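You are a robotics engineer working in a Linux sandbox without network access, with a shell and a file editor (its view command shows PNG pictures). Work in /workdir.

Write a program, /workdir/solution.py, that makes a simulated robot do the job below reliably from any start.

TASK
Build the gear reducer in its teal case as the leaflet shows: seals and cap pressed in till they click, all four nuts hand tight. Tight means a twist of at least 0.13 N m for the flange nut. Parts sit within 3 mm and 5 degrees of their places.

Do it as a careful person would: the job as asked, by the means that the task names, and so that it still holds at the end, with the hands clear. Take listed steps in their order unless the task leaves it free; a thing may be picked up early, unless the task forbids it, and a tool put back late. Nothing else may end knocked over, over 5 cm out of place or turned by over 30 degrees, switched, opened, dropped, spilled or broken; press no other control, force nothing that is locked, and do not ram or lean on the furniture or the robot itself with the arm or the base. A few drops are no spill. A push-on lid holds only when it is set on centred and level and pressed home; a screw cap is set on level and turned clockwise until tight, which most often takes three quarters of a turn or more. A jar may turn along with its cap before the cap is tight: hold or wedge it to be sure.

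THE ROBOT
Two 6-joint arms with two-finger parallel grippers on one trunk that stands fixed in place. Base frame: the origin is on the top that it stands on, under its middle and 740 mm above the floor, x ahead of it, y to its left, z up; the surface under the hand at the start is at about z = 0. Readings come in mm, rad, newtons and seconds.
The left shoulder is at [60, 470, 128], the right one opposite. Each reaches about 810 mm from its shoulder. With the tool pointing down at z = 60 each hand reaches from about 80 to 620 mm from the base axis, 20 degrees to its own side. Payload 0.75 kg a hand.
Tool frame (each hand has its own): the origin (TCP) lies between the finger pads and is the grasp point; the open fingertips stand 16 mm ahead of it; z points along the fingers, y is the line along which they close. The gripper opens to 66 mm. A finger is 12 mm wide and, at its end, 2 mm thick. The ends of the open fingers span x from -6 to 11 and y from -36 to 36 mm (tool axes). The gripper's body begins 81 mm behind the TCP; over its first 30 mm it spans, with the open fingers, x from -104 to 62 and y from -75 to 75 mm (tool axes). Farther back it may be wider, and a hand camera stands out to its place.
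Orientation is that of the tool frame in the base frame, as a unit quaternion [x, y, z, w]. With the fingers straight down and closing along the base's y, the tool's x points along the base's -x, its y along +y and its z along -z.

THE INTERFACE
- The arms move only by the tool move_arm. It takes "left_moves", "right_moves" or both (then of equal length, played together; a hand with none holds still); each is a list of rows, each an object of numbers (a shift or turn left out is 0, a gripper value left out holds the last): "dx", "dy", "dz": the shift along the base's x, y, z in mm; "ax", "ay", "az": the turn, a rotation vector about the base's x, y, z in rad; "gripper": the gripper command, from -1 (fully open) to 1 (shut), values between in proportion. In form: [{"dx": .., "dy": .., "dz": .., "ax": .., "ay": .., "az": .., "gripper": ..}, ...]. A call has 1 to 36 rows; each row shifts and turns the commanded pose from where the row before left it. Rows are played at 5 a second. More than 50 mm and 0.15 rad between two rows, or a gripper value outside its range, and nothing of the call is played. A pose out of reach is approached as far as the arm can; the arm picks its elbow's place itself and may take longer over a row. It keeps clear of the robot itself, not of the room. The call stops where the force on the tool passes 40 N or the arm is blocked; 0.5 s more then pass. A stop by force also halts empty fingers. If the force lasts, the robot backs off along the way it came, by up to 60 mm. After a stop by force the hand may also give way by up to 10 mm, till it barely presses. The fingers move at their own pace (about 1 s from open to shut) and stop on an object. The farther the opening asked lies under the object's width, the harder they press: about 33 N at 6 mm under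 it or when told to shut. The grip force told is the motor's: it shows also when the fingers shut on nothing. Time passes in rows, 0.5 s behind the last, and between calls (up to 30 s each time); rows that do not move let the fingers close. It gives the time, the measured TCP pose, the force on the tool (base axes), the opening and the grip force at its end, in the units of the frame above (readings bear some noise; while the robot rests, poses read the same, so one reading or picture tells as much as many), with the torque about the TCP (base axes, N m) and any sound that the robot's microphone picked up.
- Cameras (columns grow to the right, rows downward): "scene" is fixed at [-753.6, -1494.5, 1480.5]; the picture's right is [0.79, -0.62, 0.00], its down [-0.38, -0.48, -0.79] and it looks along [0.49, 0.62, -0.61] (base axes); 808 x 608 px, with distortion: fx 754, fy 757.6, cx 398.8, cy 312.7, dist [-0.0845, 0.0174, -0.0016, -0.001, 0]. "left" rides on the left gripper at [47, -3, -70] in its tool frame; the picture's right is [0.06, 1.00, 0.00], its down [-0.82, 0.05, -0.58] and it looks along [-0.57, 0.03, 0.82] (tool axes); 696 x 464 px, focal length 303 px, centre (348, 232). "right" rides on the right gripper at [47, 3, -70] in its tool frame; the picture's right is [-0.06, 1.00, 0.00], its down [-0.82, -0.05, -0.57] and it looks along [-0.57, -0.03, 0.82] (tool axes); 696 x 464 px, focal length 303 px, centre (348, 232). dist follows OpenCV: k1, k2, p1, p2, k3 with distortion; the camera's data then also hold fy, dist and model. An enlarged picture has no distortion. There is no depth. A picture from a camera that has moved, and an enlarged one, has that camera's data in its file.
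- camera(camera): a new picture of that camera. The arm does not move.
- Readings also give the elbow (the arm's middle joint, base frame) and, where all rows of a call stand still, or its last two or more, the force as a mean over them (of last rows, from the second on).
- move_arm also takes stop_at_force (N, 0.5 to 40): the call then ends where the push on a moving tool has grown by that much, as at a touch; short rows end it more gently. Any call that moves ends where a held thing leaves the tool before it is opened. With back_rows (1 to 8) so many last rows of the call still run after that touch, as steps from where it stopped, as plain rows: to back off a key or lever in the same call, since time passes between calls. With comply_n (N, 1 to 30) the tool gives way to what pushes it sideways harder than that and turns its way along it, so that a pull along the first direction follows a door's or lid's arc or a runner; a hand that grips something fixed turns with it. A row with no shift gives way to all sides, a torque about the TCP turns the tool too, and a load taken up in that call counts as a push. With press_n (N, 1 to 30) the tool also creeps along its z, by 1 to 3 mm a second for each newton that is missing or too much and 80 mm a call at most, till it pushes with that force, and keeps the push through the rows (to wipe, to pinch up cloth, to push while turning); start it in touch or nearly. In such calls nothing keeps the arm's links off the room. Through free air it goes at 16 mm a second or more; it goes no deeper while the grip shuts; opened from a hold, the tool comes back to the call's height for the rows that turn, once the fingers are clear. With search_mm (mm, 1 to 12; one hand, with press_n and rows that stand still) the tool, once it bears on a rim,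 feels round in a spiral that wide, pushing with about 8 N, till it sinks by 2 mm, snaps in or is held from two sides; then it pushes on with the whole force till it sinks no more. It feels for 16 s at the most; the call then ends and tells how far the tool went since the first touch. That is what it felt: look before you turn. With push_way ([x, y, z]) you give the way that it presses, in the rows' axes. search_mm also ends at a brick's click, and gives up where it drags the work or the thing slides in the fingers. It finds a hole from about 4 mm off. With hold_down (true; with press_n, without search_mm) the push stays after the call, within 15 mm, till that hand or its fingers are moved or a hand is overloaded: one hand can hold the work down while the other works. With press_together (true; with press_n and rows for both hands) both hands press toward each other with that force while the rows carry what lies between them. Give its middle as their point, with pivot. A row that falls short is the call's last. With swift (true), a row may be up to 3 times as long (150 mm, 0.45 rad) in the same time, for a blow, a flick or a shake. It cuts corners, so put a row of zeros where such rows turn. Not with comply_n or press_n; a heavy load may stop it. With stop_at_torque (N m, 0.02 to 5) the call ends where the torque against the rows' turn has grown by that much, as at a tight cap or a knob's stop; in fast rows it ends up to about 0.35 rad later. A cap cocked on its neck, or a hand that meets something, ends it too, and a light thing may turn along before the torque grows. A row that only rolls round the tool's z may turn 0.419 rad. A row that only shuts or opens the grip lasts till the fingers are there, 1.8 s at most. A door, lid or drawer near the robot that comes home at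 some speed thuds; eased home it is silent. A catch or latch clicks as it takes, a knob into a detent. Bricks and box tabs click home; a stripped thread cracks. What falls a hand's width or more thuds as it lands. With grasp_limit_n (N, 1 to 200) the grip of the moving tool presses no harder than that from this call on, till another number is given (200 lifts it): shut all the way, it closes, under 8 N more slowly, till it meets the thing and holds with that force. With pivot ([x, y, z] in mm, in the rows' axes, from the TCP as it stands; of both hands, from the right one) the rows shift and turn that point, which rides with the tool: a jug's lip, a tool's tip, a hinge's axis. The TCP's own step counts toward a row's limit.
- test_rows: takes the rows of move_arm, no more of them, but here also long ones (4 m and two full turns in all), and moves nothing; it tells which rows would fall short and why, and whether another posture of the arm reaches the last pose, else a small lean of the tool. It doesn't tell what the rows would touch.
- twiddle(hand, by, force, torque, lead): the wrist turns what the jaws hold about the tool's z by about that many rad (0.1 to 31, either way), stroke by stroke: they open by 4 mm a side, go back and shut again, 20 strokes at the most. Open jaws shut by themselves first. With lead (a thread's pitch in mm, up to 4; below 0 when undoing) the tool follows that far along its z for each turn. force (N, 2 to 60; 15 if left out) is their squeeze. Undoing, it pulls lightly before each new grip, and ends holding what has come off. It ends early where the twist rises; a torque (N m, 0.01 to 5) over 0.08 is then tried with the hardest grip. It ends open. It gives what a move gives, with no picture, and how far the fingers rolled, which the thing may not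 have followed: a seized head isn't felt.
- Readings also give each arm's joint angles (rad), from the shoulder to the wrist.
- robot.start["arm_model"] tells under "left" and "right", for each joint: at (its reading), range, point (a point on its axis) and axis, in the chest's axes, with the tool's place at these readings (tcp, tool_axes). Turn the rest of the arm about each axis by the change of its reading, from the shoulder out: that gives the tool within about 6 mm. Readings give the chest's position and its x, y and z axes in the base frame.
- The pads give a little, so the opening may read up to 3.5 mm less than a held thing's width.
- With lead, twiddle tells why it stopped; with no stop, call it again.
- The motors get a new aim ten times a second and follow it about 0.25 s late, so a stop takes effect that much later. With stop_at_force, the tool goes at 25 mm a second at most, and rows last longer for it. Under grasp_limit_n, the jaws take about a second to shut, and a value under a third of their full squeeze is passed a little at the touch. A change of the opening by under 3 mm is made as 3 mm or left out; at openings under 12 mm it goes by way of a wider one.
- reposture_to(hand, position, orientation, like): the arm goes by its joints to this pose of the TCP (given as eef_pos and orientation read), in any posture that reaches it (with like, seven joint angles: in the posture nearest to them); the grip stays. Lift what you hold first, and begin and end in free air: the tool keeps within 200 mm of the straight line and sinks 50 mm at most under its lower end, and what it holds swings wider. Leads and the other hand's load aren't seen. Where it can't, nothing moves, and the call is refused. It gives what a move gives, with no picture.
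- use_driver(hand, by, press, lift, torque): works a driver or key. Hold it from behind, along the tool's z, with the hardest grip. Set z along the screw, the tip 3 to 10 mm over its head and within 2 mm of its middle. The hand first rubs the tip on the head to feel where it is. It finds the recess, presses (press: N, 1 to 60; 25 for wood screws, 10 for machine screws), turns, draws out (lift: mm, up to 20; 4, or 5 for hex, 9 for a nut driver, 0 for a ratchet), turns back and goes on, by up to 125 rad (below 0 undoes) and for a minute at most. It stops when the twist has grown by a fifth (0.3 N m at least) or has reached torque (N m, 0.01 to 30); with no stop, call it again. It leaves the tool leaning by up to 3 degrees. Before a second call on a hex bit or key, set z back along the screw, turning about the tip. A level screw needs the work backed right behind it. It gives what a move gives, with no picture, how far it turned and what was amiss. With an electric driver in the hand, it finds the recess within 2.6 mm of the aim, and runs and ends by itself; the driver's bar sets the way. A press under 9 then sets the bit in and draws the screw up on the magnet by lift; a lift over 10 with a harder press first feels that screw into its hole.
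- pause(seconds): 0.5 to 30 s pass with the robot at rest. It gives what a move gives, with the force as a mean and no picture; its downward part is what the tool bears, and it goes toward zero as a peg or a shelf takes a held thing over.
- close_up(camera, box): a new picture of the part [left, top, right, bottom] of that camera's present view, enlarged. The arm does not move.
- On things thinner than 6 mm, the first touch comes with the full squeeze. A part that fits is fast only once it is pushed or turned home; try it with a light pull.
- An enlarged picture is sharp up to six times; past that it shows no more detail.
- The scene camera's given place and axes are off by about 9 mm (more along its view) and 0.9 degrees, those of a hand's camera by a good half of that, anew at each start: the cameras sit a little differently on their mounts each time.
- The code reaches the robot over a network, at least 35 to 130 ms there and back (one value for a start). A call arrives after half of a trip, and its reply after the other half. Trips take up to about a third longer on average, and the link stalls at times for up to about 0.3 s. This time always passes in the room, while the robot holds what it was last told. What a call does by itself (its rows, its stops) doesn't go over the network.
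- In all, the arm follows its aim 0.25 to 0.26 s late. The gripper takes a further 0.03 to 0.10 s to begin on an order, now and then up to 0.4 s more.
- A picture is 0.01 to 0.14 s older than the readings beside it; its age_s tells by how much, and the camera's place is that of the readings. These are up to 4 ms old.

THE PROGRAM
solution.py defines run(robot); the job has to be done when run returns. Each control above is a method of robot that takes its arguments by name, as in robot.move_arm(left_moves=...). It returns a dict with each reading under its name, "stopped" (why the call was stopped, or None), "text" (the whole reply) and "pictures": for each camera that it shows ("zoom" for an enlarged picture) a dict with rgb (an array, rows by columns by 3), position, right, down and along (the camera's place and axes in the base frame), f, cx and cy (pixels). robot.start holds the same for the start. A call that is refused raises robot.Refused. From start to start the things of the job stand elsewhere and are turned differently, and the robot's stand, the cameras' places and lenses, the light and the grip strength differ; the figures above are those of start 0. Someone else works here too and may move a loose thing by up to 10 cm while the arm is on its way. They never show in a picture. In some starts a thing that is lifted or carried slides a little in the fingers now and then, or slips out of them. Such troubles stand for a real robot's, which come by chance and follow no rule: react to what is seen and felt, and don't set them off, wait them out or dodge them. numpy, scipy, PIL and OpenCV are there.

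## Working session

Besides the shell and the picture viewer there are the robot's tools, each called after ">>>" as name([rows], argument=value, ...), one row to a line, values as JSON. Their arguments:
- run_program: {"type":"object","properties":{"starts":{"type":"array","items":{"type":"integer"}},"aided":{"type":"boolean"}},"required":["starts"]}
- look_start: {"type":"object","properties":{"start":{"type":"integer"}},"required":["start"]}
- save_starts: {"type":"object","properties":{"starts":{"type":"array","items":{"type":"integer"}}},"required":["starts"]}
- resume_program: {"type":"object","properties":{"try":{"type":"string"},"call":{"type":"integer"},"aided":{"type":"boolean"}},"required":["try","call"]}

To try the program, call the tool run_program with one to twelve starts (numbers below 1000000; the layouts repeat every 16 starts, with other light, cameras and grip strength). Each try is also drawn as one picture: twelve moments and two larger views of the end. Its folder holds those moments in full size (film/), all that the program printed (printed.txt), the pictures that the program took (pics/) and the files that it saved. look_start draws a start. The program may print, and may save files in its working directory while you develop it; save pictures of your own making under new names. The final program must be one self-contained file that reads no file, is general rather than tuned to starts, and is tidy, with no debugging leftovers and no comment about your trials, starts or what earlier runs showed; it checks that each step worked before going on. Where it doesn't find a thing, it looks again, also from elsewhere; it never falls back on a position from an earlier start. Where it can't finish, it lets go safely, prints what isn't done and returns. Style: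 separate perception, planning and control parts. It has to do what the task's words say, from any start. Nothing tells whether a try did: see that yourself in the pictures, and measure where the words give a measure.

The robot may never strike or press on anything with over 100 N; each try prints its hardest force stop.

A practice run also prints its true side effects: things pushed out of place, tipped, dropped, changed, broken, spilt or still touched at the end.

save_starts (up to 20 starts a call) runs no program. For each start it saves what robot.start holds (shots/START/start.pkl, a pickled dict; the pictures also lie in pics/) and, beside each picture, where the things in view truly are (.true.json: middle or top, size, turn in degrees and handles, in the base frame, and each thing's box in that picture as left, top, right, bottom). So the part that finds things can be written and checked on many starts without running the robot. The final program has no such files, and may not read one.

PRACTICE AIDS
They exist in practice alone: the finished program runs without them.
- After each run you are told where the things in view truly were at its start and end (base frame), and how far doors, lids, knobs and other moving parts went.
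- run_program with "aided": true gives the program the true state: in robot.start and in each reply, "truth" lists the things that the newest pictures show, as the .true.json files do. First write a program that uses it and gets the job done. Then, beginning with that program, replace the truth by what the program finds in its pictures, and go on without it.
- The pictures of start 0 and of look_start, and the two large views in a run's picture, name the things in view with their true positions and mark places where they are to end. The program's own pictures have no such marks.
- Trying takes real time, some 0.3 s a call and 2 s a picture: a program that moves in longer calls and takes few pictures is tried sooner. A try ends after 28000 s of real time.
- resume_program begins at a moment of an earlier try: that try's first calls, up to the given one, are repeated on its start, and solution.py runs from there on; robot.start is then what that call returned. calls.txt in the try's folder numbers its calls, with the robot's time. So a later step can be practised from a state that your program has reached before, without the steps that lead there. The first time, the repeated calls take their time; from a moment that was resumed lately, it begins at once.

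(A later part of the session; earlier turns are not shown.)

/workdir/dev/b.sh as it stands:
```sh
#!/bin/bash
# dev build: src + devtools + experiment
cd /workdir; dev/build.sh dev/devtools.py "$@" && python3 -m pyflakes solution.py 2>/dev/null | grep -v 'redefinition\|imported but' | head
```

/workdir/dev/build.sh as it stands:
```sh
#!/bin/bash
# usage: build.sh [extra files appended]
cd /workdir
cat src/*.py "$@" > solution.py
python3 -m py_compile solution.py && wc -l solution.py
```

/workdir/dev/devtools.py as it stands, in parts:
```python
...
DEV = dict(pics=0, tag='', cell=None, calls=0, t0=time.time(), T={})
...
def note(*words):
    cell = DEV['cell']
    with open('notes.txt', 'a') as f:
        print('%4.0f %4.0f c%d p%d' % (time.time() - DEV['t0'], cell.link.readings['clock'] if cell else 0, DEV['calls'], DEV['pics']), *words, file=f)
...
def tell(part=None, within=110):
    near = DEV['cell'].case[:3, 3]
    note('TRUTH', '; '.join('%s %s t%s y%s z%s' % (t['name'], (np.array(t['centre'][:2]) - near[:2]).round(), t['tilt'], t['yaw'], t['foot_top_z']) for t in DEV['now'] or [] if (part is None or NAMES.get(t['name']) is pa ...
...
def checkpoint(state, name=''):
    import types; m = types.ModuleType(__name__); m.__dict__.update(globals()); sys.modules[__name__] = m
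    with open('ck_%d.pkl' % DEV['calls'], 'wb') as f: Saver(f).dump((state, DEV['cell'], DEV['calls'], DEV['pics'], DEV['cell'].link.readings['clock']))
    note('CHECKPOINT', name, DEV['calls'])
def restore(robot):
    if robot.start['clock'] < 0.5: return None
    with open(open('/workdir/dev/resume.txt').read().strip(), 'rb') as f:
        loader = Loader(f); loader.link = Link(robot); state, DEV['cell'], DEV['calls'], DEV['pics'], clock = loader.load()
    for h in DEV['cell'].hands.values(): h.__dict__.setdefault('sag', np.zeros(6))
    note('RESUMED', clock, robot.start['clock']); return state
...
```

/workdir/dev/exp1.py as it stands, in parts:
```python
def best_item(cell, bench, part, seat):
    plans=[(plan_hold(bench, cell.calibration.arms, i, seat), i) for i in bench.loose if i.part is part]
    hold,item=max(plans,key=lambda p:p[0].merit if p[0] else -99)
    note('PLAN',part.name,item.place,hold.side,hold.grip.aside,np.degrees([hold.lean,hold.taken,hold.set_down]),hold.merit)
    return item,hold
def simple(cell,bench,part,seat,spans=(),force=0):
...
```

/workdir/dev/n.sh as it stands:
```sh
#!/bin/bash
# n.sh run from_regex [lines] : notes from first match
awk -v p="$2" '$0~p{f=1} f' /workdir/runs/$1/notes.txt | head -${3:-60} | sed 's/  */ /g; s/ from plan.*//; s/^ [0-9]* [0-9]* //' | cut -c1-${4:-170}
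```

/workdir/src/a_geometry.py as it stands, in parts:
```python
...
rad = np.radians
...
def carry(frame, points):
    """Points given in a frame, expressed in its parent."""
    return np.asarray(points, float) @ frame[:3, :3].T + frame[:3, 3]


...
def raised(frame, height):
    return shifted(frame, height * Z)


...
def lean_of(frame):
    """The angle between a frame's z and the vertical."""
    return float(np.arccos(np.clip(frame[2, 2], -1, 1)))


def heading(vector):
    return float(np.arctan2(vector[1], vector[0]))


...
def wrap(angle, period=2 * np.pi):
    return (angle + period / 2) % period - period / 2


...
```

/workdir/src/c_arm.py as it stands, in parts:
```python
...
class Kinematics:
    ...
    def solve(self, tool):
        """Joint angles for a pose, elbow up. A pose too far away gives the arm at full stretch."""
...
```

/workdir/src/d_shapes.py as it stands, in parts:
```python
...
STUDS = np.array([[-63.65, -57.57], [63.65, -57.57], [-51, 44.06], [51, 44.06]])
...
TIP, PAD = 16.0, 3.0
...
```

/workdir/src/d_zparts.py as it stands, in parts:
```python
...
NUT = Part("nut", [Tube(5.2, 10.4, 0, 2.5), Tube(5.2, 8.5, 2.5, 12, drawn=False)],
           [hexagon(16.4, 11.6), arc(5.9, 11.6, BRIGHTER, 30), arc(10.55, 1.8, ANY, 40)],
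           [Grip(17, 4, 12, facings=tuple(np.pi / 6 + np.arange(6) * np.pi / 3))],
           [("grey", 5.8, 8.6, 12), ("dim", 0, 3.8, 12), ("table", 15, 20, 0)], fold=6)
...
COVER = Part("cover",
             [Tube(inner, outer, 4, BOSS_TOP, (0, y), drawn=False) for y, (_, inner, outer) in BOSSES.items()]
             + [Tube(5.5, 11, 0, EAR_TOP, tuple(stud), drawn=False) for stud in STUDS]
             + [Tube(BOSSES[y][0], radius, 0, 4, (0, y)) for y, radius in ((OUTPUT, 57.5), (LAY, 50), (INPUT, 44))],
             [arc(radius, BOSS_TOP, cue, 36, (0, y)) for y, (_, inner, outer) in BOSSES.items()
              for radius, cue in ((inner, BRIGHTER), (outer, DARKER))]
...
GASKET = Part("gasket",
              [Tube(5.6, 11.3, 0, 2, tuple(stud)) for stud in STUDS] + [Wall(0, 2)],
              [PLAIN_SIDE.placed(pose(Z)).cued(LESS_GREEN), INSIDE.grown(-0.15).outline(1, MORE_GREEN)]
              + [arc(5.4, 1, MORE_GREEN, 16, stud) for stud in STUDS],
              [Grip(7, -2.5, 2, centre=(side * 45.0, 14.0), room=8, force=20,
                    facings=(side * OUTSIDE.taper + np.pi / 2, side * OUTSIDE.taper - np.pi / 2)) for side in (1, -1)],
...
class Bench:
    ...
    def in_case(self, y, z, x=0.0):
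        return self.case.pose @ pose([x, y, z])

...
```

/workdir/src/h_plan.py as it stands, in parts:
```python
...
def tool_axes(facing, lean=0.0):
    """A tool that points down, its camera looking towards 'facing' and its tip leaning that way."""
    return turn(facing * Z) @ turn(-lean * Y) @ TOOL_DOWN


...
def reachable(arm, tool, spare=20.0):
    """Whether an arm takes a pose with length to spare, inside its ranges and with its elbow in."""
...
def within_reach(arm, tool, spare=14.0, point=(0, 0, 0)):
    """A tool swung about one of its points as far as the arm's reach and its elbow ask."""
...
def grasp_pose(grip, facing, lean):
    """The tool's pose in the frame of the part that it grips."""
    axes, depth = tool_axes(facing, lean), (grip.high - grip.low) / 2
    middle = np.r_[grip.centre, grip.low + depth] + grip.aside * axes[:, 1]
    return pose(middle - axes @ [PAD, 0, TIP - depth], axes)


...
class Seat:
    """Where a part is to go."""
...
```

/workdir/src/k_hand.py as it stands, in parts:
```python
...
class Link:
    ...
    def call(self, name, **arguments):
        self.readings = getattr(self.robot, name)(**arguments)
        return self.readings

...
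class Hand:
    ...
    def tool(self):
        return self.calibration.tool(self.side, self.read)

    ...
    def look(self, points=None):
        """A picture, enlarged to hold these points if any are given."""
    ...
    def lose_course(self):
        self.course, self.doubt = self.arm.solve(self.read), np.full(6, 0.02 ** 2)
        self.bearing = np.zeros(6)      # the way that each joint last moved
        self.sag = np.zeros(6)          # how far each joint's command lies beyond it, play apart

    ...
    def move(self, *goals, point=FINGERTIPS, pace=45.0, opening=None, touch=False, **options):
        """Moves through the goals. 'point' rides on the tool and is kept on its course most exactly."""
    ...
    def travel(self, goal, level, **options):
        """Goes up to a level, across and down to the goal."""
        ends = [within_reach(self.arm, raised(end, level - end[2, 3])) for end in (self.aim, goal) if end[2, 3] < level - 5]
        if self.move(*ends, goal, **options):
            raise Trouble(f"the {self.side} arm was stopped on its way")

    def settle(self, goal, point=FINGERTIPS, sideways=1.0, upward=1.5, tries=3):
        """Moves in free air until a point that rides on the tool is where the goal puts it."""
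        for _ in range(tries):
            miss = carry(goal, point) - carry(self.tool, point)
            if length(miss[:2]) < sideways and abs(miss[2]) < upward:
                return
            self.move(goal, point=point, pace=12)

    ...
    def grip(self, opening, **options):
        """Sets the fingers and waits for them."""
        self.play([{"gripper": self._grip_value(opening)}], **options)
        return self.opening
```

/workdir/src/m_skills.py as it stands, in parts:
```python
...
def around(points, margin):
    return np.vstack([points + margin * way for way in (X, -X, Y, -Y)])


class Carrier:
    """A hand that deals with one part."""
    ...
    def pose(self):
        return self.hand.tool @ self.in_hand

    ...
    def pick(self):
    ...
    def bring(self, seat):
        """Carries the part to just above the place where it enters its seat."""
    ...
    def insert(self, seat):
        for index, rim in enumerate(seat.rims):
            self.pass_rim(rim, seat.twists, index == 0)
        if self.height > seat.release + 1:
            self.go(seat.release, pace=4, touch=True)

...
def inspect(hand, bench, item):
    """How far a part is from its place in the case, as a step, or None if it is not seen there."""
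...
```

```bash
cd /workdir; dev/n.sh 023_start9 RESUMED 70 400
```

```text
c635 p215 RESUMED 827.0 827.3
c635 p215 PLAN nut [ 118. -219. 0.] right 0.0 [ 0. 210. 60.] 32.90395075364161
c637 p216 sight nut 0.59 [-2.3 1.97 -0.04 0.02 0.03 0.21]
c640 p217 sight nut 0.43 [-0.14 -0.18 0.24 -0. -0.01 23.15]
c642 p217 at grasp [ 1.29 0.84 -0.28 0.37 -0.02 -0.11]
c643 p217 gripped 18.2 17 [ 1.17 0.33 -0.67 0.2 -0.03 -0.12]
c645 p218 in hand 0.63 39 [ 1.01 -0.34 -1.77 -0.03 1.27 0.4 ]
c647 p219 in hand 0.7 44 [ 0.43 0.23 -0.28 0.05 0.42 0.19]
c648 p220 case seen 0.72 254 [-0.51 0.25 1.02 -0.05 0.06 -0.06]
c649 p220 go 32.8 [0. 0.] [-0.44 -4.07 28.88 -0.21 -0.16 0.24] [3.5 6.4 0.5]
c650 p221 in hand 0.73 46 [-0.03 -0.02 -0.03 -0.04 0.21 0.15]
c651 p222 case seen 0.63 212 [-0.54 0.2 0.92 -0.04 0.04 -0.1 ]
c652 p222 go 25.8 [0. 0.] [ 0.78 0.84 31.21 0.57 -0.42 0.02] [-1.4 -3.7 -1.2]
c652 p222 in hand [ 2.74 -0.13 17.24] [ 1.1 0.56 1.06 -0.02 1.5 -2.19]
c653 p222 go 20.0 [0. 0.] [-1.51 -1.59 16.28 0.2 0.12 0.01] [1.6 0.7 0.5]
c654 p222 go 20.0 [0. 0.] [ 0.69 0.26 21.89 0.46 -0.43 0.05] [-1.7 -5.5 -1.1]
c655 p222 go 20.0 [0. 0.] [ 0.06 0.39 20.11 0.57 -0.32 0.03] [0.6 1.7 2.2]
c656 p222 go 11.0 [0. 0.] [ 1.33 0.77 12.69 0.68 -0.43 -0.16] [-0.3 -1. 2.1]
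c657 p223 TRUTH flange nut [-64. -57.] t1 y44.0 z[97.0, 110.0]
c657 p223 now [ 1.33 0.77 12.69 0.68 -0.43 -0.16] 18.2 [-0.3 -1. 2.1] [-0.16, 0.07, -0.02] -2.1865859688194766
c659 p224 TRUTH flange nut [-64. -58.] t0 y45.0 z[93.0, 105.0]
c659 p224 now [ 1.14 0.05 7.89 0.68 -0.44 -0.2 ] 18.2 [ 1. -0.9 14.7] [-0.27, 0.07, -0.03] -2.1865505038614628
c659 p224 CHECKPOINT nut 659
c661 p225 TRUTH flange nut [-64. -58.] t0 y-17.0 z[93.0, 105.0]
c661 p225 now [ 0.65 -2.3 7.45 -2.88 -0.93 -64.21] 18.2 [-1.5 -5.1 4. ] [0.3, -0.18, 0.02] -1.0631776160698374
c663 p226 TRUTH flange nut [-64. -58.] t0 y-62.0 z[93.0, 105.0]
c663 p226 now [ -1.24 -1.54 6.9 -7.13 -2.36 -127.92] 16.1 [-3.3 -3.9 4.2] [0.12, -0.12, 0.02] 0.0466086523602027
c665 p227 TRUTH flange nut [-64. -58.] t0 y-126.0 z[93.0, 105.0]
c665 p227 now [ -2.26 -0.51 6.33 10.07 2.26 167.72] 16.1 [ 1.8 3.6 12.1] [0.06, 0.11, 0.02] 1.1409030058931615
c667 p228 TRUTH flange nut [-64. -58.] t0 y169.0 z[92.0, 105.0]
c667 p228 now [ -1.63 0.95 6.43 6.92 1.13 103.5 ] 16.3 [2.8 5.8 8.3] [0.21, -0.35, 0.05] 2.254929144780805
c669 p229 TRUTH flange nut [-64. -58.] t0 y169.0 z[92.0, 105.0]
c669 p229 now [ -1.64 0.66 7.07 6.73 2.05 103.12] 16.3 [ 4.8 11.4 -17.4] [0.43, -0.43, -0.02] 2.2626790999516464
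c671 p230 TRUTH flange nut [-64. -58.] t0 y169.0 z[92.0, 104.0]
c671 p230 now [ -1.58 0.73 6.94 6.75 1.66 103.11] 16.3 [5. 9.8 5.5] [0.06, -0.21, 0.0] 2.2627793889376395
c671 p230 CHECKPOINT nut 671
c672 p230 >> twiddle the grip shut on nothing fingers rolled: 0.663 | strokes: 1 | stopped: the grip shut on nothing
c673 p231 TRUTH flange nut [-64. -58.] t0 y102.0 z[92.0, 104.0]
c673 p231 now [ -4.22 1.88 17.38 11.21 -0.85 172.78] 0.0 [1.4 1.4 1.3] [-0.06, 0.0, -0.01] 1.0473023050634755
```

```bash
cd /workdir; cat > dev/exp4.py <<'EOF'

def screw(cell,B,c):
    h=c.hand; axis=(c.offset@c.target)[:3,3]
    def see():
        v=h.look(around(carry(c.target,[0*Z,25*Z]),14)); tell(NUT); note('   now',h.tool[:3,3]-axis,h.opening,h.force,cell.link.readings[h.side+'_torque'],h.arm.solve(h.read)[5])
    h.grip(30); h.lose_course(); height=7
    for a in range(6):
        outward=heading(axis-h.arm.shoulder)
        goal=within_reach(h.arm,pose(axis+(height+4.5+TIP)*Z,tool_axes(outward)),8,[0,0,TIP-3])
        note('lean',np.degrees(np.pi-lean_of(goal)))
        h.move(goal,opening=30); h.settle(goal,sideways=1.2,upward=1.2); see()
        r=cell.link.call('twiddle',hand=h.side,by=10.4,force=15,torque=0.25,lead=1.5)
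        see(); h.lose_course()
        rolled=float(r['text'].split('fingers rolled:')[1].split()[0])
        height=max(0,height-rolled*1.5/6.28)
        if rolled<9 and 'nothing' not in r['text']: break
    h.move(raised(h.aim,50),pace=12)
def run(robot):
    cell,B,c=restore(robot); one=B.fitted_one; DEV['tag']='nut0'
    screw(cell,B,c); B.loose.remove(c.item); c.item.pose=c.target; B.fitted.append(c.item); inspect(c.hand,B,c.item)
    k=1
    seat=Seat(B.in_case(STUDS[k][1],86.2,STUDS[k][0]),(16.8,),7,False,(one(COVER),)); DEV['tag']='nut%d'%k
    item,hold=best_item(cell,B,NUT,seat)
    c=Carrier(cell,B,item,hold); c.pick(); c.bring(seat); h=c.hand
    c.insert(seat); tell(NUT)
    checkpoint((cell,B,c),'nut')
    screw(cell,B,c); B.loose.remove(c.item); c.item.pose=c.target; B.fitted.append(c.item); inspect(c.hand,B,c.item)
EOF
dev/b.sh dev/exp1.py dev/exp4.py;  echo /workdir/runs/023_start9/ck_659.pkl > dev/resume.txt
```

```text
1873 solution.py
```

>>> resume_program(try="023_start9", call=659, aided=true)

```text
start 9: the program ran to its end; ended at 1104 s after 57 calls; force stops 0; side effects: red gasket broken; picture: runs/024_start9/film.png
truly, at the start (base frame, mm): small ball bearing middle [261.0, -149.0, 6.0], turned -80.0 degrees; small ball bearing middle [242.0, -261.0, 6.0], turned -97.0 degrees; large ball bearing middle [368.0, -389.0, 6.0], turned -123.0 degrees; small ball bearing middle [232.0, -29.0, 6.0], turned -4.0 degrees; small ball bearing middle [586.0, -246.0, 6.0], turned 68.0 degrees; large ball bearing middle [149.0, -312.0, 6.0], turned -144.0 degrees; hollow output shaft middle [188.0, -171.0, 44.0], turned 94.0 degrees; input pinion shaft middle [83.0, -139.0, 52.0], turned 153.0 degrees; layshaft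 gear middle [574.0, -376.0, 34.0], turned 11.0 degrees; bronze output wheel middle [221.0, 192.0, 13.0], turned -102.0 degrees; spacer sleeve middle [228.0, 101.0, 8.0], turned -2.0 degrees; green gasket middle [255.0, 394.0, 11.0], turned -90.0 degrees; gear case cover middle [425.0, 301.0, 12.0], turned -90.0 degrees; small oil seal middle [100.0, -57.0, 4.0], turned 158.0 degrees; blind cap middle [334.0, -174.0, 4.0], turned -160.0 degrees; large oil seal middle [214.0, -407.0, 4.0], turned 90.0 degrees
truly, at the end (base frame, mm): hollow output shaft middle [360.0, -20.0, 62.0], turned 92.0 degrees; input pinion shaft middle [360.0, 86.0, 70.0], turned -172.0 degrees; green gasket middle [360.0, 26.0, 69.0], turned -90.0 degrees; gear case cover middle [360.0, 25.0, 81.0], turned -90.0 degrees; small oil seal middle [360.0, 86.0, 91.0], turned -171.0 degrees; blind cap middle [360.0, 38.0, 91.0], turned -155.0 degrees; large oil seal middle [360.0, -20.0, 92.0], turned 130.0 degrees; flange nut middle [198.0, 22.0, 6.0], turned 51.0 degrees; flange nut middle [296.0, -20.0, 96.0], turned 33.0 degrees; flange nut middle [492.0, -54.0, 6.0], turned -176.0 degrees; flange nut middle [424.0, -20.0, 98.0], turned 107.0 degrees; reducer leaflet middle [617.0, 59.0, 133.0], turned -90.0 degrees; torch middle [620.0, 470.0, 22.0], turned -65.0 degrees
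```

```bash
cd /workdir; dev/n.sh 024_start9 RESUMED 100 300; grep -n twiddle -B1 runs/024_start9/calls.txt | head -20
```

```text
c659 p224 RESUMED 858.8 858.9
c660 p224 lean 0.0
c663 p225 TRUTH flange nut [-64. -58.] t0 y45.0 z[93.0, 105.0]
c663 p225 now [ 0.73 -0.22 26.35] 30.2 [-0.9 -1.3 0.3] [-0.09, 0.02, -0.01] -0.004414639444774078
c664 p225 >> twiddle None fingers rolled: 10.402 | strokes: 4
c665 p226 TRUTH flange nut [-64. -58.] t0 y-161.0 z[91.0, 103.0]
c665 p226 now [-0.13 0.31 17.13] 49.6 [-0.4 1. 0.2] [0.01, -0.02, 0.01] 2.508315054536343
c665 p226 lean 0.0
c670 p227 TRUTH flange nut [-64. -58.] t0 y-161.0 z[91.0, 103.0]
c670 p227 now [-0.32 0.47 25.32] 30.6 [2.9 5.7 0. ] [-0.08, 0.03, -0.02] -0.012905882648181984
c671 p227 >> twiddle the twist at the wrist rose to the torque asked for fingers rolled: 3.019 | strokes: 4 | stopped: the twist at the wrist rose to the torque asked for
c672 p228 TRUTH flange nut [-64. -58.] t0 y33.0 z[90.0, 102.0]
c672 p228 now [-0.24 0.07 4.35] 47.3 [1.4 1.4 0.1] [-0.08, 0.0, -0.02] -2.597405486533108
c676 p230 INSPECT nut 0.61 52 [ 0.34 0.12 3.59 7.06 0.7 23.8 ]
c676 p230 PLAN nut [118. 96. 0.] right 0.0 [ 16. 330. 50.] 27.348896432660766
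c678 p231 sight nut 0.53 [-0.38 1.18 0.48 0.02 -0.07 0.16]
c681 p232 sight nut 0.56 [ 0.21 -0.79 0.93 0.01 -0.01 -0.04]
c685 p232 at grasp [ 0.82 -0.78 -0.06 0.23 -0.29 0.16]
c686 p232 gripped 16.1 17 [ 0.64 -0.98 -0.56 0.32 -0.22 0.16]
c688 p233 in hand 0.65 37 [ 0.75 -0.73 0.14 0.02 5.82 0.03]
c690 p234 in hand 0.76 44 [-0.99 0.18 0.28 0.05 -3.14 -0.18]
c691 p235 case seen 0.52 280 [ 0.53 -1.02 0.24 0.09 0.06 0.09]
c692 p235 go 32.8 [0. 0.] [-1.84 -1.75 33.45 0.19 -0.24 -0.06] [0.3 0.9 2.1]
c693 p236 in hand 0.83 49 [-0.1 0.1 0.35 -0.01 -0.45 -0.03]
c694 p237 case seen 0.54 330 [ 0.2 -1.3 0.4 0.24 0.09 0.15]
c695 p237 go 25.8 [0. 0.] [ 0.68 -0.9 25.54 0.05 -0.09 -0.13] [-3.4 -4.1 -1.5]
c696 p237 go 20.8 [0. 0.] [-0.41 0.23 21.74 -0.01 0.01 -0.15] [0.4 0.4 2.3]
c697 p237 go 13.3 [0. 0.] [ 0.34 -0.56 10.52 0.23 -0.29 -0.13] [0. 1.5 2.3]
c697 p237 ENTERED 16.8 0
c698 p237 go 7.0 [0. 0.] [-0.27 0.13 6.82 0.35 -0.35 -0.06] [-1.1 0.6 8.7]
c698 p237 TRUTH flange nut [-64. -58.] t0 y33.0 z[90.0, 102.0]; flange nut [ 64. -58.] t0 y170.0 z[93.0, 105.0]
c698 p237 CHECKPOINT nut 698
c699 p237 lean 2.999999999999788
c703 p238 TRUTH flange nut [-64. -58.] t0 y33.0 z[90.0, 102.0]; flange nut [ 64. -58.] t0 y171.0 z[93.0, 105.0]
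c703 p238 now [-0.22 -1.22 27.86] 30.0 [5.7 6.7 0.1] [-0.05, 0.1, 0.01] -0.011946743497241431
c704 p238 >> twiddle the grip shut on nothing fingers rolled: 1.763 | strokes: 2 | stopped: the grip shut on nothing
c705 p239 TRUTH flange nut [-64. -58.] t0 y33.0 z[90.0, 102.0]; flange nut [ 64. -58.] t0 y27.0 z[93.0, 105.0]
c705 p239 now [-0.97 1.1 38.62] 0.0 [1.3 2.9 1. ] [-0.05, 0.09, 0.01] 2.9936339214129504
c705 p239 lean 2.999999999999788
c710 p240 TRUTH flange nut [-64. -58.] t0 y33.0 z[90.0, 102.0]; flange nut [ 64. -58.] t0 y27.0 z[93.0, 105.0]
c710 p240 now [-1.11 -0.25 21.97] 30.0 [5. 7.9 1.8] [-0.08, 0.05, 0.06] -0.007123988620359158
c711 p240 >> twiddle the arm has no room for the strokes fingers rolled: 5.341 | strokes: 6 | stopped: the arm has no room for the strokes
c712 p241 TRUTH flange nut [-64. -58.] t0 y33.0 z[90.0, 102.0]; flange nut [ 64. -58.] t0 y106.0 z[92.0, 104.0]
c712 p241 now [2.24 7.39 5.2 ] 18.8 [ 0.2 -0.4 0.2] [0.1, -0.15, 0.05] 2.866794204956159
c716 p243 INSPECT nut 0.68 58 [-0.2 -0.01 3.69 1.93 -1.59 -1.73]
663-663 865.7 s close_up
664:664 911.9 s twiddle
--
670-670 920.6 s close_up
671:671 970.1 s twiddle
--
703-703 1010.1 s close_up
704:704 1028.9 s twiddle
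--
710-710 1038.8 s close_up
711:711 1100.0 s twiddle
```

```bash
cd /workdir; cat > dev/exp4.py <<'EOF'

PITCH, THREAD_START, FLAT = 1.5, 7.0, np.pi / 3
def plan_strokes(bench, arm, foot):
    grip=NUT.grips[0]; outward=heading(foot-arm.shoulder)
    for lean,half in [(0,120)]+[(l,60) for l in range(2,30,2)]:
        if all(reachable(arm,pose(foot+THREAD_START*Z)@grasp_pose(grip,outward+rad(s),rad(lean)),10) for s in (-half,0,half)): return rad(lean),rad(half)
def screw(cell,B,c,height=7):
    h=c.hand; foot=(c.offset@c.target)[:3,3]; grip=NUT.grips[0]
    def see():
        v=h.look(around(carry(c.target,[0*Z,25*Z]),14)); tell(NUT)
    def state(t): note('   ',t,h.tool[:3,3]-foot,round(np.degrees(facing_now())),h.opening,h.force,cell.link.readings[h.side+'_torque'])
    lean,half=plan_strokes(B,h.arm,foot); outward=heading(foot-h.arm.shoulder); note('strokes',np.degrees([lean,half]))
    def facing_now(): return outward+wrap(heading(h.tool[:3,1])-np.pi/2-outward)
    def at(f,dz=0): return pose(foot+(height+dz)*Z)@grasp_pose(grip,f,lean)
    def arc_(a,b,dz=0):
        n=int(abs(b-a)/0.13)+1
        return [at(a+(b-a)*k/n,dz*k/n) for k in range(1,n+1)]
    phase=c.phase if hasattr(c,'phase') else facing_now(); h.grip(30); h.lose_course(); stops=0; total=0
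    for stroke in range(22):
        start=phase+FLAT*np.floor((outward+half+0.2-phase)/FLAT)
        h.move(*arc_(facing_now(),start)); h.settle(at(start),sideways=1.5,upward=1.5); state('set')
        w=h.grip(0,grasp_limit_n=200)
        stopped=None
        if w<14: height-=3
        elif w>19.3: height+=2
        else:
            drop=PITCH*(start-outward+half)/2/np.pi
            stopped=h.move(*arc_(start,outward-half,-drop-(2.5 if total<4 else 0)),touch=True,stop_at_torque=0.3)
            phase=facing_now(); total+=start-phase; height=max(0,height-PITCH*(start-phase)/2/np.pi)
        state('turned %.1f %.1f'%(total,w))
        h.grip(30)
        if stopped or stroke%4==1: see()
        stops+=bool(stopped)
        if stops>=3: break
    h.move(raised(h.aim,50),pace=12)
def run(robot):
    cell,B,c=restore(robot); one=B.fitted_one; DEV['tag']='nut1'
    screw(cell,B,c); B.loose.remove(c.item); c.item.pose=c.target; B.fitted.append(c.item); inspect(c.hand,B,c.item)
    h=c.hand; c.target=B.in_case(STUDS[0][1],86.2,STUDS[0][0]); c.phase=rad(33-90+30)
    g=pose(c.target[:3,3]+3.8*Z)@grasp_pose(NUT.grips[0],heading(c.target[:3,3]-h.arm.shoulder),0)
    h.travel(raised(g,25),0,opening=30); h.move(g,pace=6)
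    screw(cell,B,c,3.8)
EOF
dev/b.sh dev/exp1.py dev/exp4.py;  echo /workdir/runs/024_start9/ck_698.pkl > dev/resume.txt
```

```text
1888 solution.py
```

>>> resume_program(try="024_start9", call=698, aided=true)

```text
start 9: the program ran to its end; ended at 1389 s after 167 calls; force stops 0; side effects: red gasket broken; picture: runs/025_start9/film.png
truly, at the start (base frame, mm): small ball bearing middle [261.0, -149.0, 6.0], turned -80.0 degrees; small ball bearing middle [242.0, -261.0, 6.0], turned -97.0 degrees; large ball bearing middle [368.0, -389.0, 6.0], turned -123.0 degrees; small ball bearing middle [232.0, -29.0, 6.0], turned -4.0 degrees; small ball bearing middle [586.0, -246.0, 6.0], turned 68.0 degrees; large ball bearing middle [149.0, -312.0, 6.0], turned -144.0 degrees; hollow output shaft middle [188.0, -171.0, 44.0], turned 94.0 degrees; input pinion shaft middle [83.0, -139.0, 52.0], turned 153.0 degrees; layshaft gear middle [574.0, -376.0, 34.0], turned 11.0 degrees; bronze output wheel middle [221.0, 192.0, 13.0], turned -102.0 degrees; spacer sleeve middle [228.0, 101.0, 8.0], turned -2.0 degrees; green gasket middle [255.0, 394.0, 11.0], turned -90.0 degrees; gear case cover middle [425.0, 301.0, 12.0], turned -90.0 degrees; small oil seal middle [100.0, -57.0, 4.0], turned 158.0 degrees; blind cap middle [334.0, -174.0, 4.0], turned -160.0 degrees; large oil seal middle [214.0, -407.0, 4.0], turned 90.0 degrees
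truly, at the end (base frame, mm): hollow output shaft middle [360.0, -20.0, 62.0], turned 92.0 degrees; input pinion shaft middle [360.0, 86.0, 70.0], turned -172.0 degrees; green gasket middle [360.0, 26.0, 69.0], turned -90.0 degrees; gear case cover middle [360.0, 26.0, 81.0], turned -90.0 degrees; small oil seal middle [360.0, 86.0, 91.0], turned -171.0 degrees; blind cap middle [360.0, 38.0, 91.0], turned -155.0 degrees; large oil seal middle [360.0, -20.0, 92.0], turned 130.0 degrees; flange nut middle [198.0, 22.0, 6.0], turned 51.0 degrees; flange nut middle [296.0, -20.0, 90.0], turned 24.0 degrees; flange nut middle [492.0, -54.0, 6.0], turned -176.0 degrees; flange nut middle [424.0, -20.0, 90.0], turned 134.0 degrees; reducer leaflet middle [617.0, 59.0, 133.0], turned -90.0 degrees; torch middle [620.0, 470.0, 22.0], turned -65.0 degrees
```

```bash
cd /workdir; dev/n.sh 025_start9 RESUMED 100 200
```

```text
c698 p237 RESUMED 1004.9 1004.9
c698 p237 strokes [ 8. 60.]
c702 p237 set [-1.7 1.87 28.2 ] 110 30.0 [5.3 6.6 0.7] [-0.08, 0.03, -0.02]
c704 p237 turned 2.1 16.1 [ 0.59 0.58 29.36] -9 16.1 [ -7.7 -10.5 -0.3] [0.14, 0.02, 0.05]
c708 p237 set [-0.58 2.25 27.88] 111 30.2 [-2.7 -2.3 -1.2] [-0.1, 0.02, -0.03]
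c710 p237 turned 4.2 16.1 [ 1.07 0.34 27.24] -9 16.1 [-6.3 -8.6 0.4] [0.06, 0.15, 0.07]
c712 p238 TRUTH flange nut [-64. -58.] t0 y33.0 z[90.0, 102.0]; flange nut [ 64. -58.] t0 y-68.0 z[93.0, 105.0]
c716 p238 set [ 0.29 0.65 27.73] 111 30.2 [-3.5 -3.9 -2.2] [0.07, 0.0, 0.02]
c718 p238 turned 6.3 16.0 [-1.03 0.77 27.2 ] -8 16.0 [-6.1 -7.4 -4.2] [0.08, 0.09, 0.03]
c722 p238 set [-0.99 1.18 24.66] 112 30.0 [-4.2 -4.6 -1.7] [-0.04, -0.05, 0.0]
c724 p238 turned 8.4 16.1 [-0.23 0.62 24.15] -9 16.1 [-4.4 -9.4 -3.9] [0.29, -0.09, 0.05]
c726 p238 set [-1.32 0.31 26.67] 111 30.2 [-3.9 -5.4 -0.9] [-0.01, -0.05, -0.01]
c728 p238 turned 10.4 16.1 [-0.83 0.63 26.13] -8 16.1 [-5.3 -6. -0.1] [0.05, 0.06, 0.05]
c730 p238 set [-1.3 1.55 25.04] 112 30.0 [-5.1 -5.5 -1.2] [0.03, -0.08, -0.03]
c732 p238 turned 12.5 16.1 [ 0.28 0.76 24.81] -8 16.1 [-2.2 -1.9 6.1] [-0.05, 0.14, 0.0]
c734 p239 TRUTH flange nut [-64. -58.] t0 y33.0 z[90.0, 102.0]; flange nut [ 64. -58.] t0 y172.0 z[91.0, 103.0]
c735 p239 set [ 0.33 2.15 23.99] 112 30.0 [-5.1 -6.2 -1.7] [0.07, -0.05, -0.05]
c737 p239 turned 14.6 16.1 [ 0.76 0.31 23.86] -9 16.1 [-4. -5.1 -3.1] [0.27, -0.08, 0.04]
c739 p239 set [-0.23 -0.21 24.58] 111 30.2 [-4.3 -5. -1.1] [0.0, -0.09, 0.03]
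c741 p239 turned 16.7 16.1 [-1.14 0.94 23.82] -8 16.1 [-7.2 -9.1 0.9] [0.18, 0.03, 0.03]
c743 p239 set [-0.91 0.59 22.33] 112 30.0 [-6.3 -6.1 -1.9] [0.05, -0.09, -0.03]
c745 p239 turned 18.8 16.1 [-0.43 0.92 21.81] -9 16.1 [-5.5 -7.9 -1.6] [0.09, -0.07, 0.07]
c747 p239 set [-0.29 1.86 23.26] 111 30.0 [-3.4 -3.2 -1.3] [-0.02, -0.02, 0.01]
c749 p239 turned 20.9 16.1 [ 0.76 0.3 22.75] -9 16.1 [-4.8 -6.2 1. ] [0.15, 0.03, 0.03]
c751 p240 TRUTH flange nut [-64. -58.] t0 y33.0 z[90.0, 102.0]; flange nut [ 64. -58.] t0 y51.0 z[89.0, 101.0]
c752 p240 set [-0.88 2.26 21.86] 111 30.2 [-4.2 -4.1 -0.8] [0.0, -0.04, -0.02]
c754 p240 turned 23.0 16.1 [ 1.06 0.42 21.41] -9 16.1 [-4.8 -6.7 -2.7] [0.28, -0.03, 0.05]
c756 p240 set [ 0.52 1.55 22.72] 112 30.2 [-5.8 -6. -0.9] [0.06, -0.09, -0.01]
c758 p240 turned 25.1 16.1 [-0.14 0.67 22.01] -8 16.1 [-3.1 -4.7 0.5] [0.26, -0.14, 0.05]
c761 p240 set [ 0.4 0.95 21.1 ] 112 30.0 [-4.9 -5.8 -1.3] [0.03, -0.08, 0.01]
c763 p240 turned 27.2 16.1 [-0.05 0.51 20.81] -9 16.1 [-7. -9.1 -2.1] [0.26, -0.09, 0.04]
c765 p240 set [-1.79 1.59 21.33] 111 30.2 [-4.8 -6.2 -1.9] [0.06, -0.09, -0.02]
c767 p240 turned 29.3 16.1 [ 1.06 0.48 20.95] -8 16.1 [-4.3 -5. 0.1] [0.04, 0.09, 0.03]
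c769 p241 TRUTH flange nut [-64. -58.] t0 y33.0 z[90.0, 102.0]; flange nut [ 64. -58.] t0 y-68.0 z[87.0, 99.0]
c772 p241 set [-0.39 1.66 20.77] 111 30.2 [-6.3 -5.8 -2.3] [0.1, -0.05, -0.01]
c774 p241 turned 31.4 16.1 [ 0.96 0.46 20.03] -8 16.1 [-3.9 -5.8 -1.6] [0.12, 0.11, 0.06]
c776 p241 set [-1.49 1.88 20.36] 112 30.0 [-5. -5.4 -1.2] [0.04, -0.08, -0.01]
c778 p241 turned 33.5 16.1 [ 1.36 0.44 19.99] -9 16.1 [-3.7 -5.5 -1.1] [0.26, -0.01, 0.08]
c781 p241 set [-1.2 1.17 20.82] 112 30.2 [-5. -5.9 -1.4] [0.07, -0.02, -0.01]
c783 p241 turned 35.6 16.1 [ 0.65 0.46 20.33] -9 16.1 [-4.2 -6.4 -1.4] [0.12, 0.16, 0.01]
c785 p241 set [-0.7 0.98 20.07] 111 30.2 [-4.8 -6.3 -1.5] [0.06, -0.05, -0.03]
c787 p241 turned 37.7 16.1 [-0.35 0.67 19.57] -9 16.1 [-6.4 -8.9 -2.1] [0.24, -0.08, 0.04]
c789 p242 TRUTH flange nut [-64. -58.] t0 y33.0 z[90.0, 102.0]; flange nut [ 64. -58.] t0 y172.0 z[85.0, 97.0]
c790 p242 set [-0.41 0.69 21.59] 111 30.0 [-6.1 -6.1 -0.5] [0.09, -0.06, -0.01]
c792 p242 >> move_arm stopped in row 6 (right hand): the torque grew by the amount asked; the commanded pose is now the measured one stopped in row 6 (right hand): the torque grew by the amount asked;
c792 p242 turned 38.3 16.1 [-0.83 0.15 21.81] 77 16.1 [-3.3 -2.7 -5.2] [0.08, -0.03, -0.15]
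c794 p243 TRUTH flange nut [-64. -58.] t0 y33.0 z[90.0, 102.0]; flange nut [ 64. -58.] t0 y137.0 z[84.0, 96.0]
c796 p243 set [ 0.49 2.28 21.18] 77 30.0 [-1.4 -2.4 -0.7] [0.01, 0.0, 0.01]
c798 p243 >> move_arm stopped in row 3 (right hand): the torque grew by the amount asked; the commanded pose is now the measured one stopped in row 3 (right hand): the torque grew by the amount asked;
c798 p243 turned 38.3 16.1 [-0.32 1.45 21.15] 75 16.3 [-3.1 -4.9 -7.2] [0.1, -0.08, -0.16]
c800 p244 TRUTH flange nut [-64. -58.] t0 y33.0 z[90.0, 102.0]; flange nut [ 64. -58.] t0 y135.0 z[84.0, 96.0]
c803 p244 set [-0.12 1.29 20.38] 75 30.2 [2.7 3.2 1.5] [-0.13, 0.03, 0.02]
c805 p244 >> move_arm stopped in row 3 (right hand): the torque grew by the amount asked; the commanded pose is now the measured one stopped in row 3 (right hand): the torque grew by the amount asked;
c805 p244 turned 38.3 16.1 [-0.32 1.13 17.64] 73 16.3 [-3. -2.5 -0.2] [0.02, -0.13, -0.11]
c807 p245 TRUTH flange nut [-64. -58.] t0 y33.0 z[90.0, 102.0]; flange nut [ 64. -58.] t0 y134.0 z[84.0, 96.0]
c811 p247 INSPECT nut 0.64 55 [-0.01 -0.14 -0.72 -0.01 -0.44 36.88]
c813 p247 strokes [ 0. 120.]
c817 p247 set [-2.69 1.63 23.35] 153 30.0 [ 0. -0.5 -2. ] [0.01, -0.06, -0.02]
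c819 p247 turned 3.7 16.1 [-0.59 -0.16 25.13] -57 16.1 [ 3.6 8.7 -3.4] [0.16, -0.11, 0.0]
c823 p247 set [-2.55 0.91 23.17] 183 30.0 [-0.7 -0.3 -0.5] [-0.1, 0.02, -0.06]
c825 p247 turned 7.9 16.0 [-0.47 -0.23 22.01] -57 16.0 [2.6 5.7 1.3] [0.03, -0.05, 0.03]
c827 p248 TRUTH flange nut [-64. -58.] t0 y-58.0 z[89.0, 101.0]; flange nut [ 64. -58.] t0 y134.0 z[84.0, 96.0]
c831 p248 set [-2.47 -3.02 20.47] 183 30.0 [ 2.3 5.2 -0.2] [-0.04, 0.06, 0.01]
c833 p248 turned 12.1 16.1 [-0.18 -0.24 19.84] -58 16.1 [2.8 7.1 0.2] [-0.17, 0.13, 0.03]
c835 p248 set [-3.2 -0.01 20.19] 182 30.0 [ 1.7 4.2 -0.7] [-0.08, 0.01, -0.03]
c837 p248 turned 16.2 16.1 [-0.36 -0.28 19.16] -58 16.1 [ 4.8 8.6 -0.2] [-0.05, 0.26, 0.02]
c839 p248 set [-3.19 0.78 20.09] 182 30.0 [2.3 4.4 0.8] [-0.06, 0.0, -0.01]
c841 p248 turned 20.4 16.0 [-0.65 -0.37 19.96] -58 16.0 [ 5.3 11.3 -3.3] [0.14, 0.12, -0.01]
c844 p248 set [-3.77 0.59 19.8 ] 182 30.0 [-0.2 -1.2 0.7] [-0.05, -0.01, 0.01]
c846 p248 turned 24.6 16.1 [-0.29 -0.47 17.23] -57 16.1 [1.5 6.2 3.2] [-0.1, 0.27, 0.0]
c848 p249 TRUTH flange nut [-64. -58.] t0 y63.0 z[85.0, 97.0]; flange nut [ 64. -58.] t0 y134.0 z[84.0, 96.0]
c850 p249 set [-3.19 -0.1 19.52] 183 30.0 [2.4 5.1 0.8] [-0.05, 0.04, 0.01]
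c852 p249 >> move_arm stopped in row 6 (right hand): the torque grew by the amount asked; the commanded pose is now the measured one stopped in row 6 (right hand): the torque grew by the amount asked;
c852 p249 turned 25.2 16.1 [-2.81 2.36 19.84] 147 16.1 [-0.6 -1.2 1.1] [-0.05, 0.02, -0.08]
c854 p250 TRUTH flange nut [-64. -58.] t0 y27.0 z[84.0, 96.0]; flange nut [ 64. -58.] t0 y134.0 z[84.0, 96.0]
c855 p250 set [-2.35 0.71 19.75] 148 30.0 [-0.3 -0.9 -0.5] [0.0, 0.05, 0.01]
c857 p250 >> move_arm stopped in row 3 (right hand): the torque grew by the amount asked; the commanded pose is now the measured one stopped in row 3 (right hand): the torque grew by the amount asked;
c857 p250 turned 25.3 16.0 [-2.02 1.83 19.79] 145 16.1 [-1.1 -0.6 1.7] [-0.06, 0.02, -0.04]
c859 p251 TRUTH flange nut [-64. -58.] t0 y26.0 z[84.0, 96.0]; flange nut [ 64. -58.] t0 y134.0 z[84.0, 96.0]
c860 p251 set [-3.25 1.31 19.77] 145 30.0 [-2.2 -1.5 -0.7] [0.09, -0.01, -0.04]
c862 p251 >> move_arm stopped in row 3 (right hand): the torque grew by the amount asked; the commanded pose is now the measured one stopped in row 3 (right hand): the torque grew by the amount asked;
c862 p251 turned 25.3 16.1 [-1.82 1.9 19.64] 142 16.1 [-1.2 -1.3 2.7] [-0.06, 0.04, 0.01]
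c864 p252 TRUTH flange nut [-64. -58.] t0 y24.0 z[84.0, 96.0]; flange nut [ 64. -58.] t0 y134.0 z[84.0, 96.0]
```

```bash
cd /workdir
cp dev/exp4.py dev/exp_nut.py; cat > dev/exp5.py <<'EOF'

def run(robot):
    cell,B,done=restore(robot); one=B.fitted_one
    for g in GASKET.grips: g.force=5
    simple(cell,B,GASKET,Seat(B.in_case(0,68),(35,),4,True))
EOF
dev/b.sh dev/exp1.py dev/exp5.py;  echo /workdir/runs/020_start9/ck_318.pkl > dev/resume.txt; dev/n.sh 020_start9 'CHECKPOINT 9' 32 200
```

```text
1851 solution.py
c318 p116 CHECKPOINT 9 318
c318 p116 PLAN gasket [255. 406. 10.] left 0.0 [ 0. -97.25 -97.25] 14.85612872933767
c319 p116 >> move_arm None left hand out of reach, approached as far as the arm can: row 16 (row 16: the arm would meet the robot's body; short by 4.0 mm and 0.0 rad)
c320 p117 sight gasket 0.56 [-0.38 -0.47 -0.46 0.07 -0.02 0.32]
c321 p117 >> move_arm None left hand out of reach, approached as far as the arm can: row 1 (row 1: the arm would meet the robot's body; short by 13.0 mm and 0.017 rad)
c323 p118 sight gasket 0.55 [-0.2 -0.15 0.27 0.03 -0. -0.01]
c324 p118 >> move_arm None left hand out of reach, approached as far as the arm can: row 1 (row 1: the arm would meet the robot's body; short by 11.0 mm and 0.0 rad)
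c326 p118 at grasp [ 0.55 0.26 -0.04 -0.18 -0.01 0.46]
c327 p118 gripped 6.5 7 [ 0.06 0.56 -1.65 0.06 -0.11 0.46]
c329 p119 in hand 0.6 58 [ 0.83 1.2 0.47 -0.42 -0.53 -0.56]
c331 p120 in hand 0.73 72 [-0.33 0. 0.47 0.29 0.15 -0.03]
c332 p121 case seen 0.56 486 [-0.14 -0.07 -0.27 -0.15 -0.17 -0.11]
c333 p121 go 51.8 [0. 0.] [-1.04 -0.68 44.81 0.06 0.52 -0.05] [ 3.2 -5.6 0.1]
c334 p122 in hand 0.75 73 [ 0.59 -0.13 -0.33 0.12 0.13 -0.21]
c335 p123 case seen 0.48 329 [-0.38 0.22 -0.37 -0.12 -0.09 -0.09]
c336 p123 go 44.8 [0. 0.] [ 0.46 -0.51 45.58 0.06 0.15 0.23] [ 3.4 -4.2 0.6]
c337 p123 go 39.8 [0. 0.] [ 0.33 -0.01 41.28 0.21 -0.03 -0.17] [ 3.1 -4.7 1. ]
c338 p123 go 32.3 [0. 0.] [ 0.73 0.29 32.8 -0.15 -0.49 -0.33] [ 2.5 -4.6 0.6]
c338 p123 ENTERED 35.8 0
c339 p123 go 4.0 [0. 0.] [-0. 0.38 8.55 -0.9 -0.67 -0.16] [ 2.4 -2.9 1.3]
c340 p124 in hand 0.46 46 [ 0.39 0.02 0.72 0.47 -1.97 -0.32]
c340 p124 miss [ 0.08 0.76 7.82 -2.79 0.07 0.14]
c346 p126 INSPECT gasket 0.52 85 [ 0.3 -0.04 0.65 -0.4 0.87 0.48]
c346 p126 TRUTH green gasket [ -0. -12.] t0 y-90.0 z[68.0, 70.0]
c346 p126 CHECKPOINT 10 346
c346 p126 PLAN cover [425. 313. 0.] left 0.0 [ 0. -90. -90.] 38.39409843178309
c348 p127 sight cover 0.43 [-1.44 0.09 -1.25 0.08 -0.12 0.14]
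c351 p128 sight cover 0.44 [ 0.08 0.51 -0.52 -0.02 -0.03 0.04]
c354 p128 at grasp [-0.46 2.84 -0.35 0.02 -0.35 -0.18]
c355 p128 gripped 45.8 45.6 [-0.46 2.94 -0.55 0.02 -0.35 -0.18]
c357 p129 in hand 0.47 117 [-0.04 0.12 0.29 -0.1 -0.92 -0.05]
c359 p130 in hand 0.45 111 [-0.08 0.24 0.48 -0.32 0.07 -0.03]
```

>>> resume_program(try="020_start9", call=318, aided=true)

```text
start 9: the program crashed; ended at 471 s after 36 calls; force stops 0; side effects: none; picture: runs/026_start9/film.png
truly, at the start (base frame, mm): small ball bearing middle [261.0, -149.0, 6.0], turned -80.0 degrees; small ball bearing middle [242.0, -261.0, 6.0], turned -97.0 degrees; large ball bearing middle [368.0, -389.0, 6.0], turned -123.0 degrees; small ball bearing middle [232.0, -29.0, 6.0], turned -4.0 degrees; small ball bearing middle [586.0, -246.0, 6.0], turned 68.0 degrees; large ball bearing middle [149.0, -312.0, 6.0], turned -144.0 degrees; hollow output shaft middle [188.0, -171.0, 44.0], turned 94.0 degrees; input pinion shaft middle [83.0, -139.0, 52.0], turned 153.0 degrees; layshaft gear middle [574.0, -376.0, 34.0], turned 11.0 degrees; bronze output wheel middle [221.0, 192.0, 13.0], turned -102.0 degrees; spacer sleeve middle [228.0, 101.0, 8.0], turned -2.0 degrees; green gasket middle [255.0, 394.0, 11.0], turned -90.0 degrees; gear case cover middle [425.0, 301.0, 12.0], turned -90.0 degrees; small oil seal middle [100.0, -57.0, 4.0], turned 158.0 degrees; blind cap middle [334.0, -174.0, 4.0], turned -160.0 degrees; large oil seal middle [214.0, -407.0, 4.0], turned 90.0 degrees
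truly, at the end (base frame, mm): small ball bearing middle [261.0, -149.0, 6.0], turned -80.0 degrees; small ball bearing middle [360.0, 86.0, 23.0], turned -112.0 degrees; large ball bearing middle [368.0, -389.0, 6.0], turned -123.0 degrees; small ball bearing middle [586.0, -246.0, 6.0], turned 68.0 degrees; hollow output shaft middle [360.0, -20.0, 62.0], turned 93.0 degrees; input pinion shaft middle [360.0, 86.0, 70.0], turned -171.0 degrees; layshaft gear middle [360.0, 38.0, 52.0], turned 51.0 degrees; bronze output wheel middle [360.0, -21.0, 45.0], turned 94.0 degrees; spacer sleeve middle [360.0, -20.0, 66.0], turned 4.0 degrees; green gasket middle [255.0, 394.0, 11.0], turned -90.0 degrees; gear case cover middle [425.0, 301.0, 12.0], turned -90.0 degrees; small oil seal middle [100.0, -57.0, 4.0], turned 158.0 degrees; blind cap middle [334.0, -174.0, 4.0], turned -160.0 degrees; large oil seal middle [214.0, -407.0, 4.0], turned 90.0 degrees; flange nut middle [198.0, 22.0, 6.0], turned 51.0 degrees; flange nut middle [118.0, -219.0, 6.0], turned -50.0 degrees
Traceback (most recent call last):
  File "solution.py", line 1851, in run
    simple(cell,B,GASKET,Seat(B.in_case(0,68),(35,),4,True))
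    ~~~~~~^^^^^^^^^^^^^^^^^^^^^^^^^^^^^^^^^^^^^^^^^^^^^^^^^^
  File "solution.py", line 1804, in simple
    c=Carrier(cell,bench,item,hold); c.pick(); c.bring(seat); h=c.hand
                                     ~~~~~~^^
  File "solution.py", line 1593, in pick
    raise Trouble(f"the fingers do not get round the {item.part.name}")
<run_path>.Trouble: the fingers do not get round the gasket
```

```bash
cd /workdir; dev/n.sh 026_start9 RESUMED 100 200
```

```text
c318 p116 RESUMED 417.5 417.8
c318 p116 PLAN gasket [255. 406. 10.] left 0.0 [ 0. -97.25 -97.25] 17.52526361486712
c319 p116 >> move_arm None left hand out of reach, approached as far as the arm can: row 16 (row 16: the arm would meet the robot's body; short by 4.0 mm and 0.0 rad)
c320 p117 sight gasket 0.55 [-0.67 -0.72 -0.3 0.07 -0.02 0.32]
c321 p117 >> move_arm None left hand out of reach, approached as far as the arm can: row 1 (row 1: the arm would meet the robot's body; short by 12.0 mm and 0.017 rad)
c323 p118 sight gasket 0.55 [ 0.03 0.08 0.1 0.01 -0.01 -0.03]
c324 p118 >> move_arm None left hand out of reach, approached as far as the arm can: row 1 (row 1: the arm would meet the robot's body; short by 9.0 mm and 0.0 rad)
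c325 p118 >> move_arm None left hand out of reach, approached as far as the arm can: row 4 (row 4: the arm would meet the robot's body; short by 7.0 mm and 0.0 rad)
c326 p118 >> move_arm None left hand out of reach, approached as far as the arm can: row 1 (row 1: the arm would meet the robot's body; short by 5.0 mm and 0.0 rad)
c327 p118 >> move_arm None left hand out of reach, approached as far as the arm can: row 1 (row 1: the arm would meet the robot's body; short by 6.0 mm and 0.017 rad)
c328 p118 >> move_arm None left hand out of reach, approached as far as the arm can: row 1 (row 1: the arm would meet the robot's body; short by 4.0 mm and 0.017 rad)
c328 p118 STALLED [-15.47 2.56 36.48 -1.68 1.6 -0.69]
c331 p119 sight gasket 0.54 [ 0. -0.05 -0.22 0.01 -0.02 -0.02]
c332 p119 >> move_arm None left hand out of reach, approached as far as the arm can: row 1 (row 1: the arm would meet the robot's body; short by 14.0 mm and 0.035 rad)
c333 p119 >> move_arm None left hand out of reach, approached as far as the arm can: row 3 (row 3: the arm would meet the robot's body; short by 4.0 mm and 0.017 rad)
c334 p119 >> move_arm None left hand out of reach, approached as far as the arm can: row 1 (row 1: the arm would meet the robot's body; short by 8.0 mm and 0.035 rad)
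c335 p119 >> move_arm None left hand out of reach, approached as far as the arm can: row 1 (row 1: the arm would meet the robot's body; short by 7.0 mm and 0.035 rad)
c336 p119 >> move_arm None left hand out of reach, approached as far as the arm can: row 1 (row 1: the arm would meet the robot's body; short by 5.0 mm and 0.017 rad)
c336 p119 STALLED [-16.58 -0.41 41.33 -2.4 1.92 -0.1 ]
c339 p120 sight gasket 0.6 [-0.23 0.09 -0.02 -0.05 -0.01 -0.02]
c345 p120 STALLED [ 120.84 -121.49 255.57 -15.78 9.14 77.91]
c348 p121 sight gasket 1.0 [ 0.29 -0.17 0. -0. -0. 0.27]
c349 p121 >> move_arm None left hand out of reach, approached as far as the arm can: row 21 (row 21: joint 5 at its end (1 is at the shoulder); short by 4.0 mm and 0.035 rad)
c350 p121 >> move_arm None left hand out of reach, approached as far as the arm can: row 1 (row 1: joint 5 at its end (1 is at the shoulder); short by 34.0 mm and 0.087 rad)
c351 p121 >> move_arm None left hand out of reach, approached as far as the arm can: row 1 (row 1: joint 5 at its end (1 is at the shoulder); short by 9.0 mm and 0.07 rad)
c352 p121 >> move_arm None left hand out of reach, approached as far as the arm can: row 4 (row 4: joint 5 at its end (1 is at the shoulder); short by 19.0 mm and 0.035 rad)
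c353 p121 >> move_arm None left hand out of reach, approached as far as the arm can: row 3 (row 3: joint 5 at its end (1 is at the shoulder); short by 10.0 mm and 0.017 rad)
c354 p121 >> move_arm None left hand out of reach, approached as far as the arm can: row 1 (row 1: joint 5 at its end (1 is at the shoulder); short by 6.0 mm and 0.017 rad)
c354 p121 STALLED [ 32.21 -96.55 345.08 14.53 -8.12 47.77]
```

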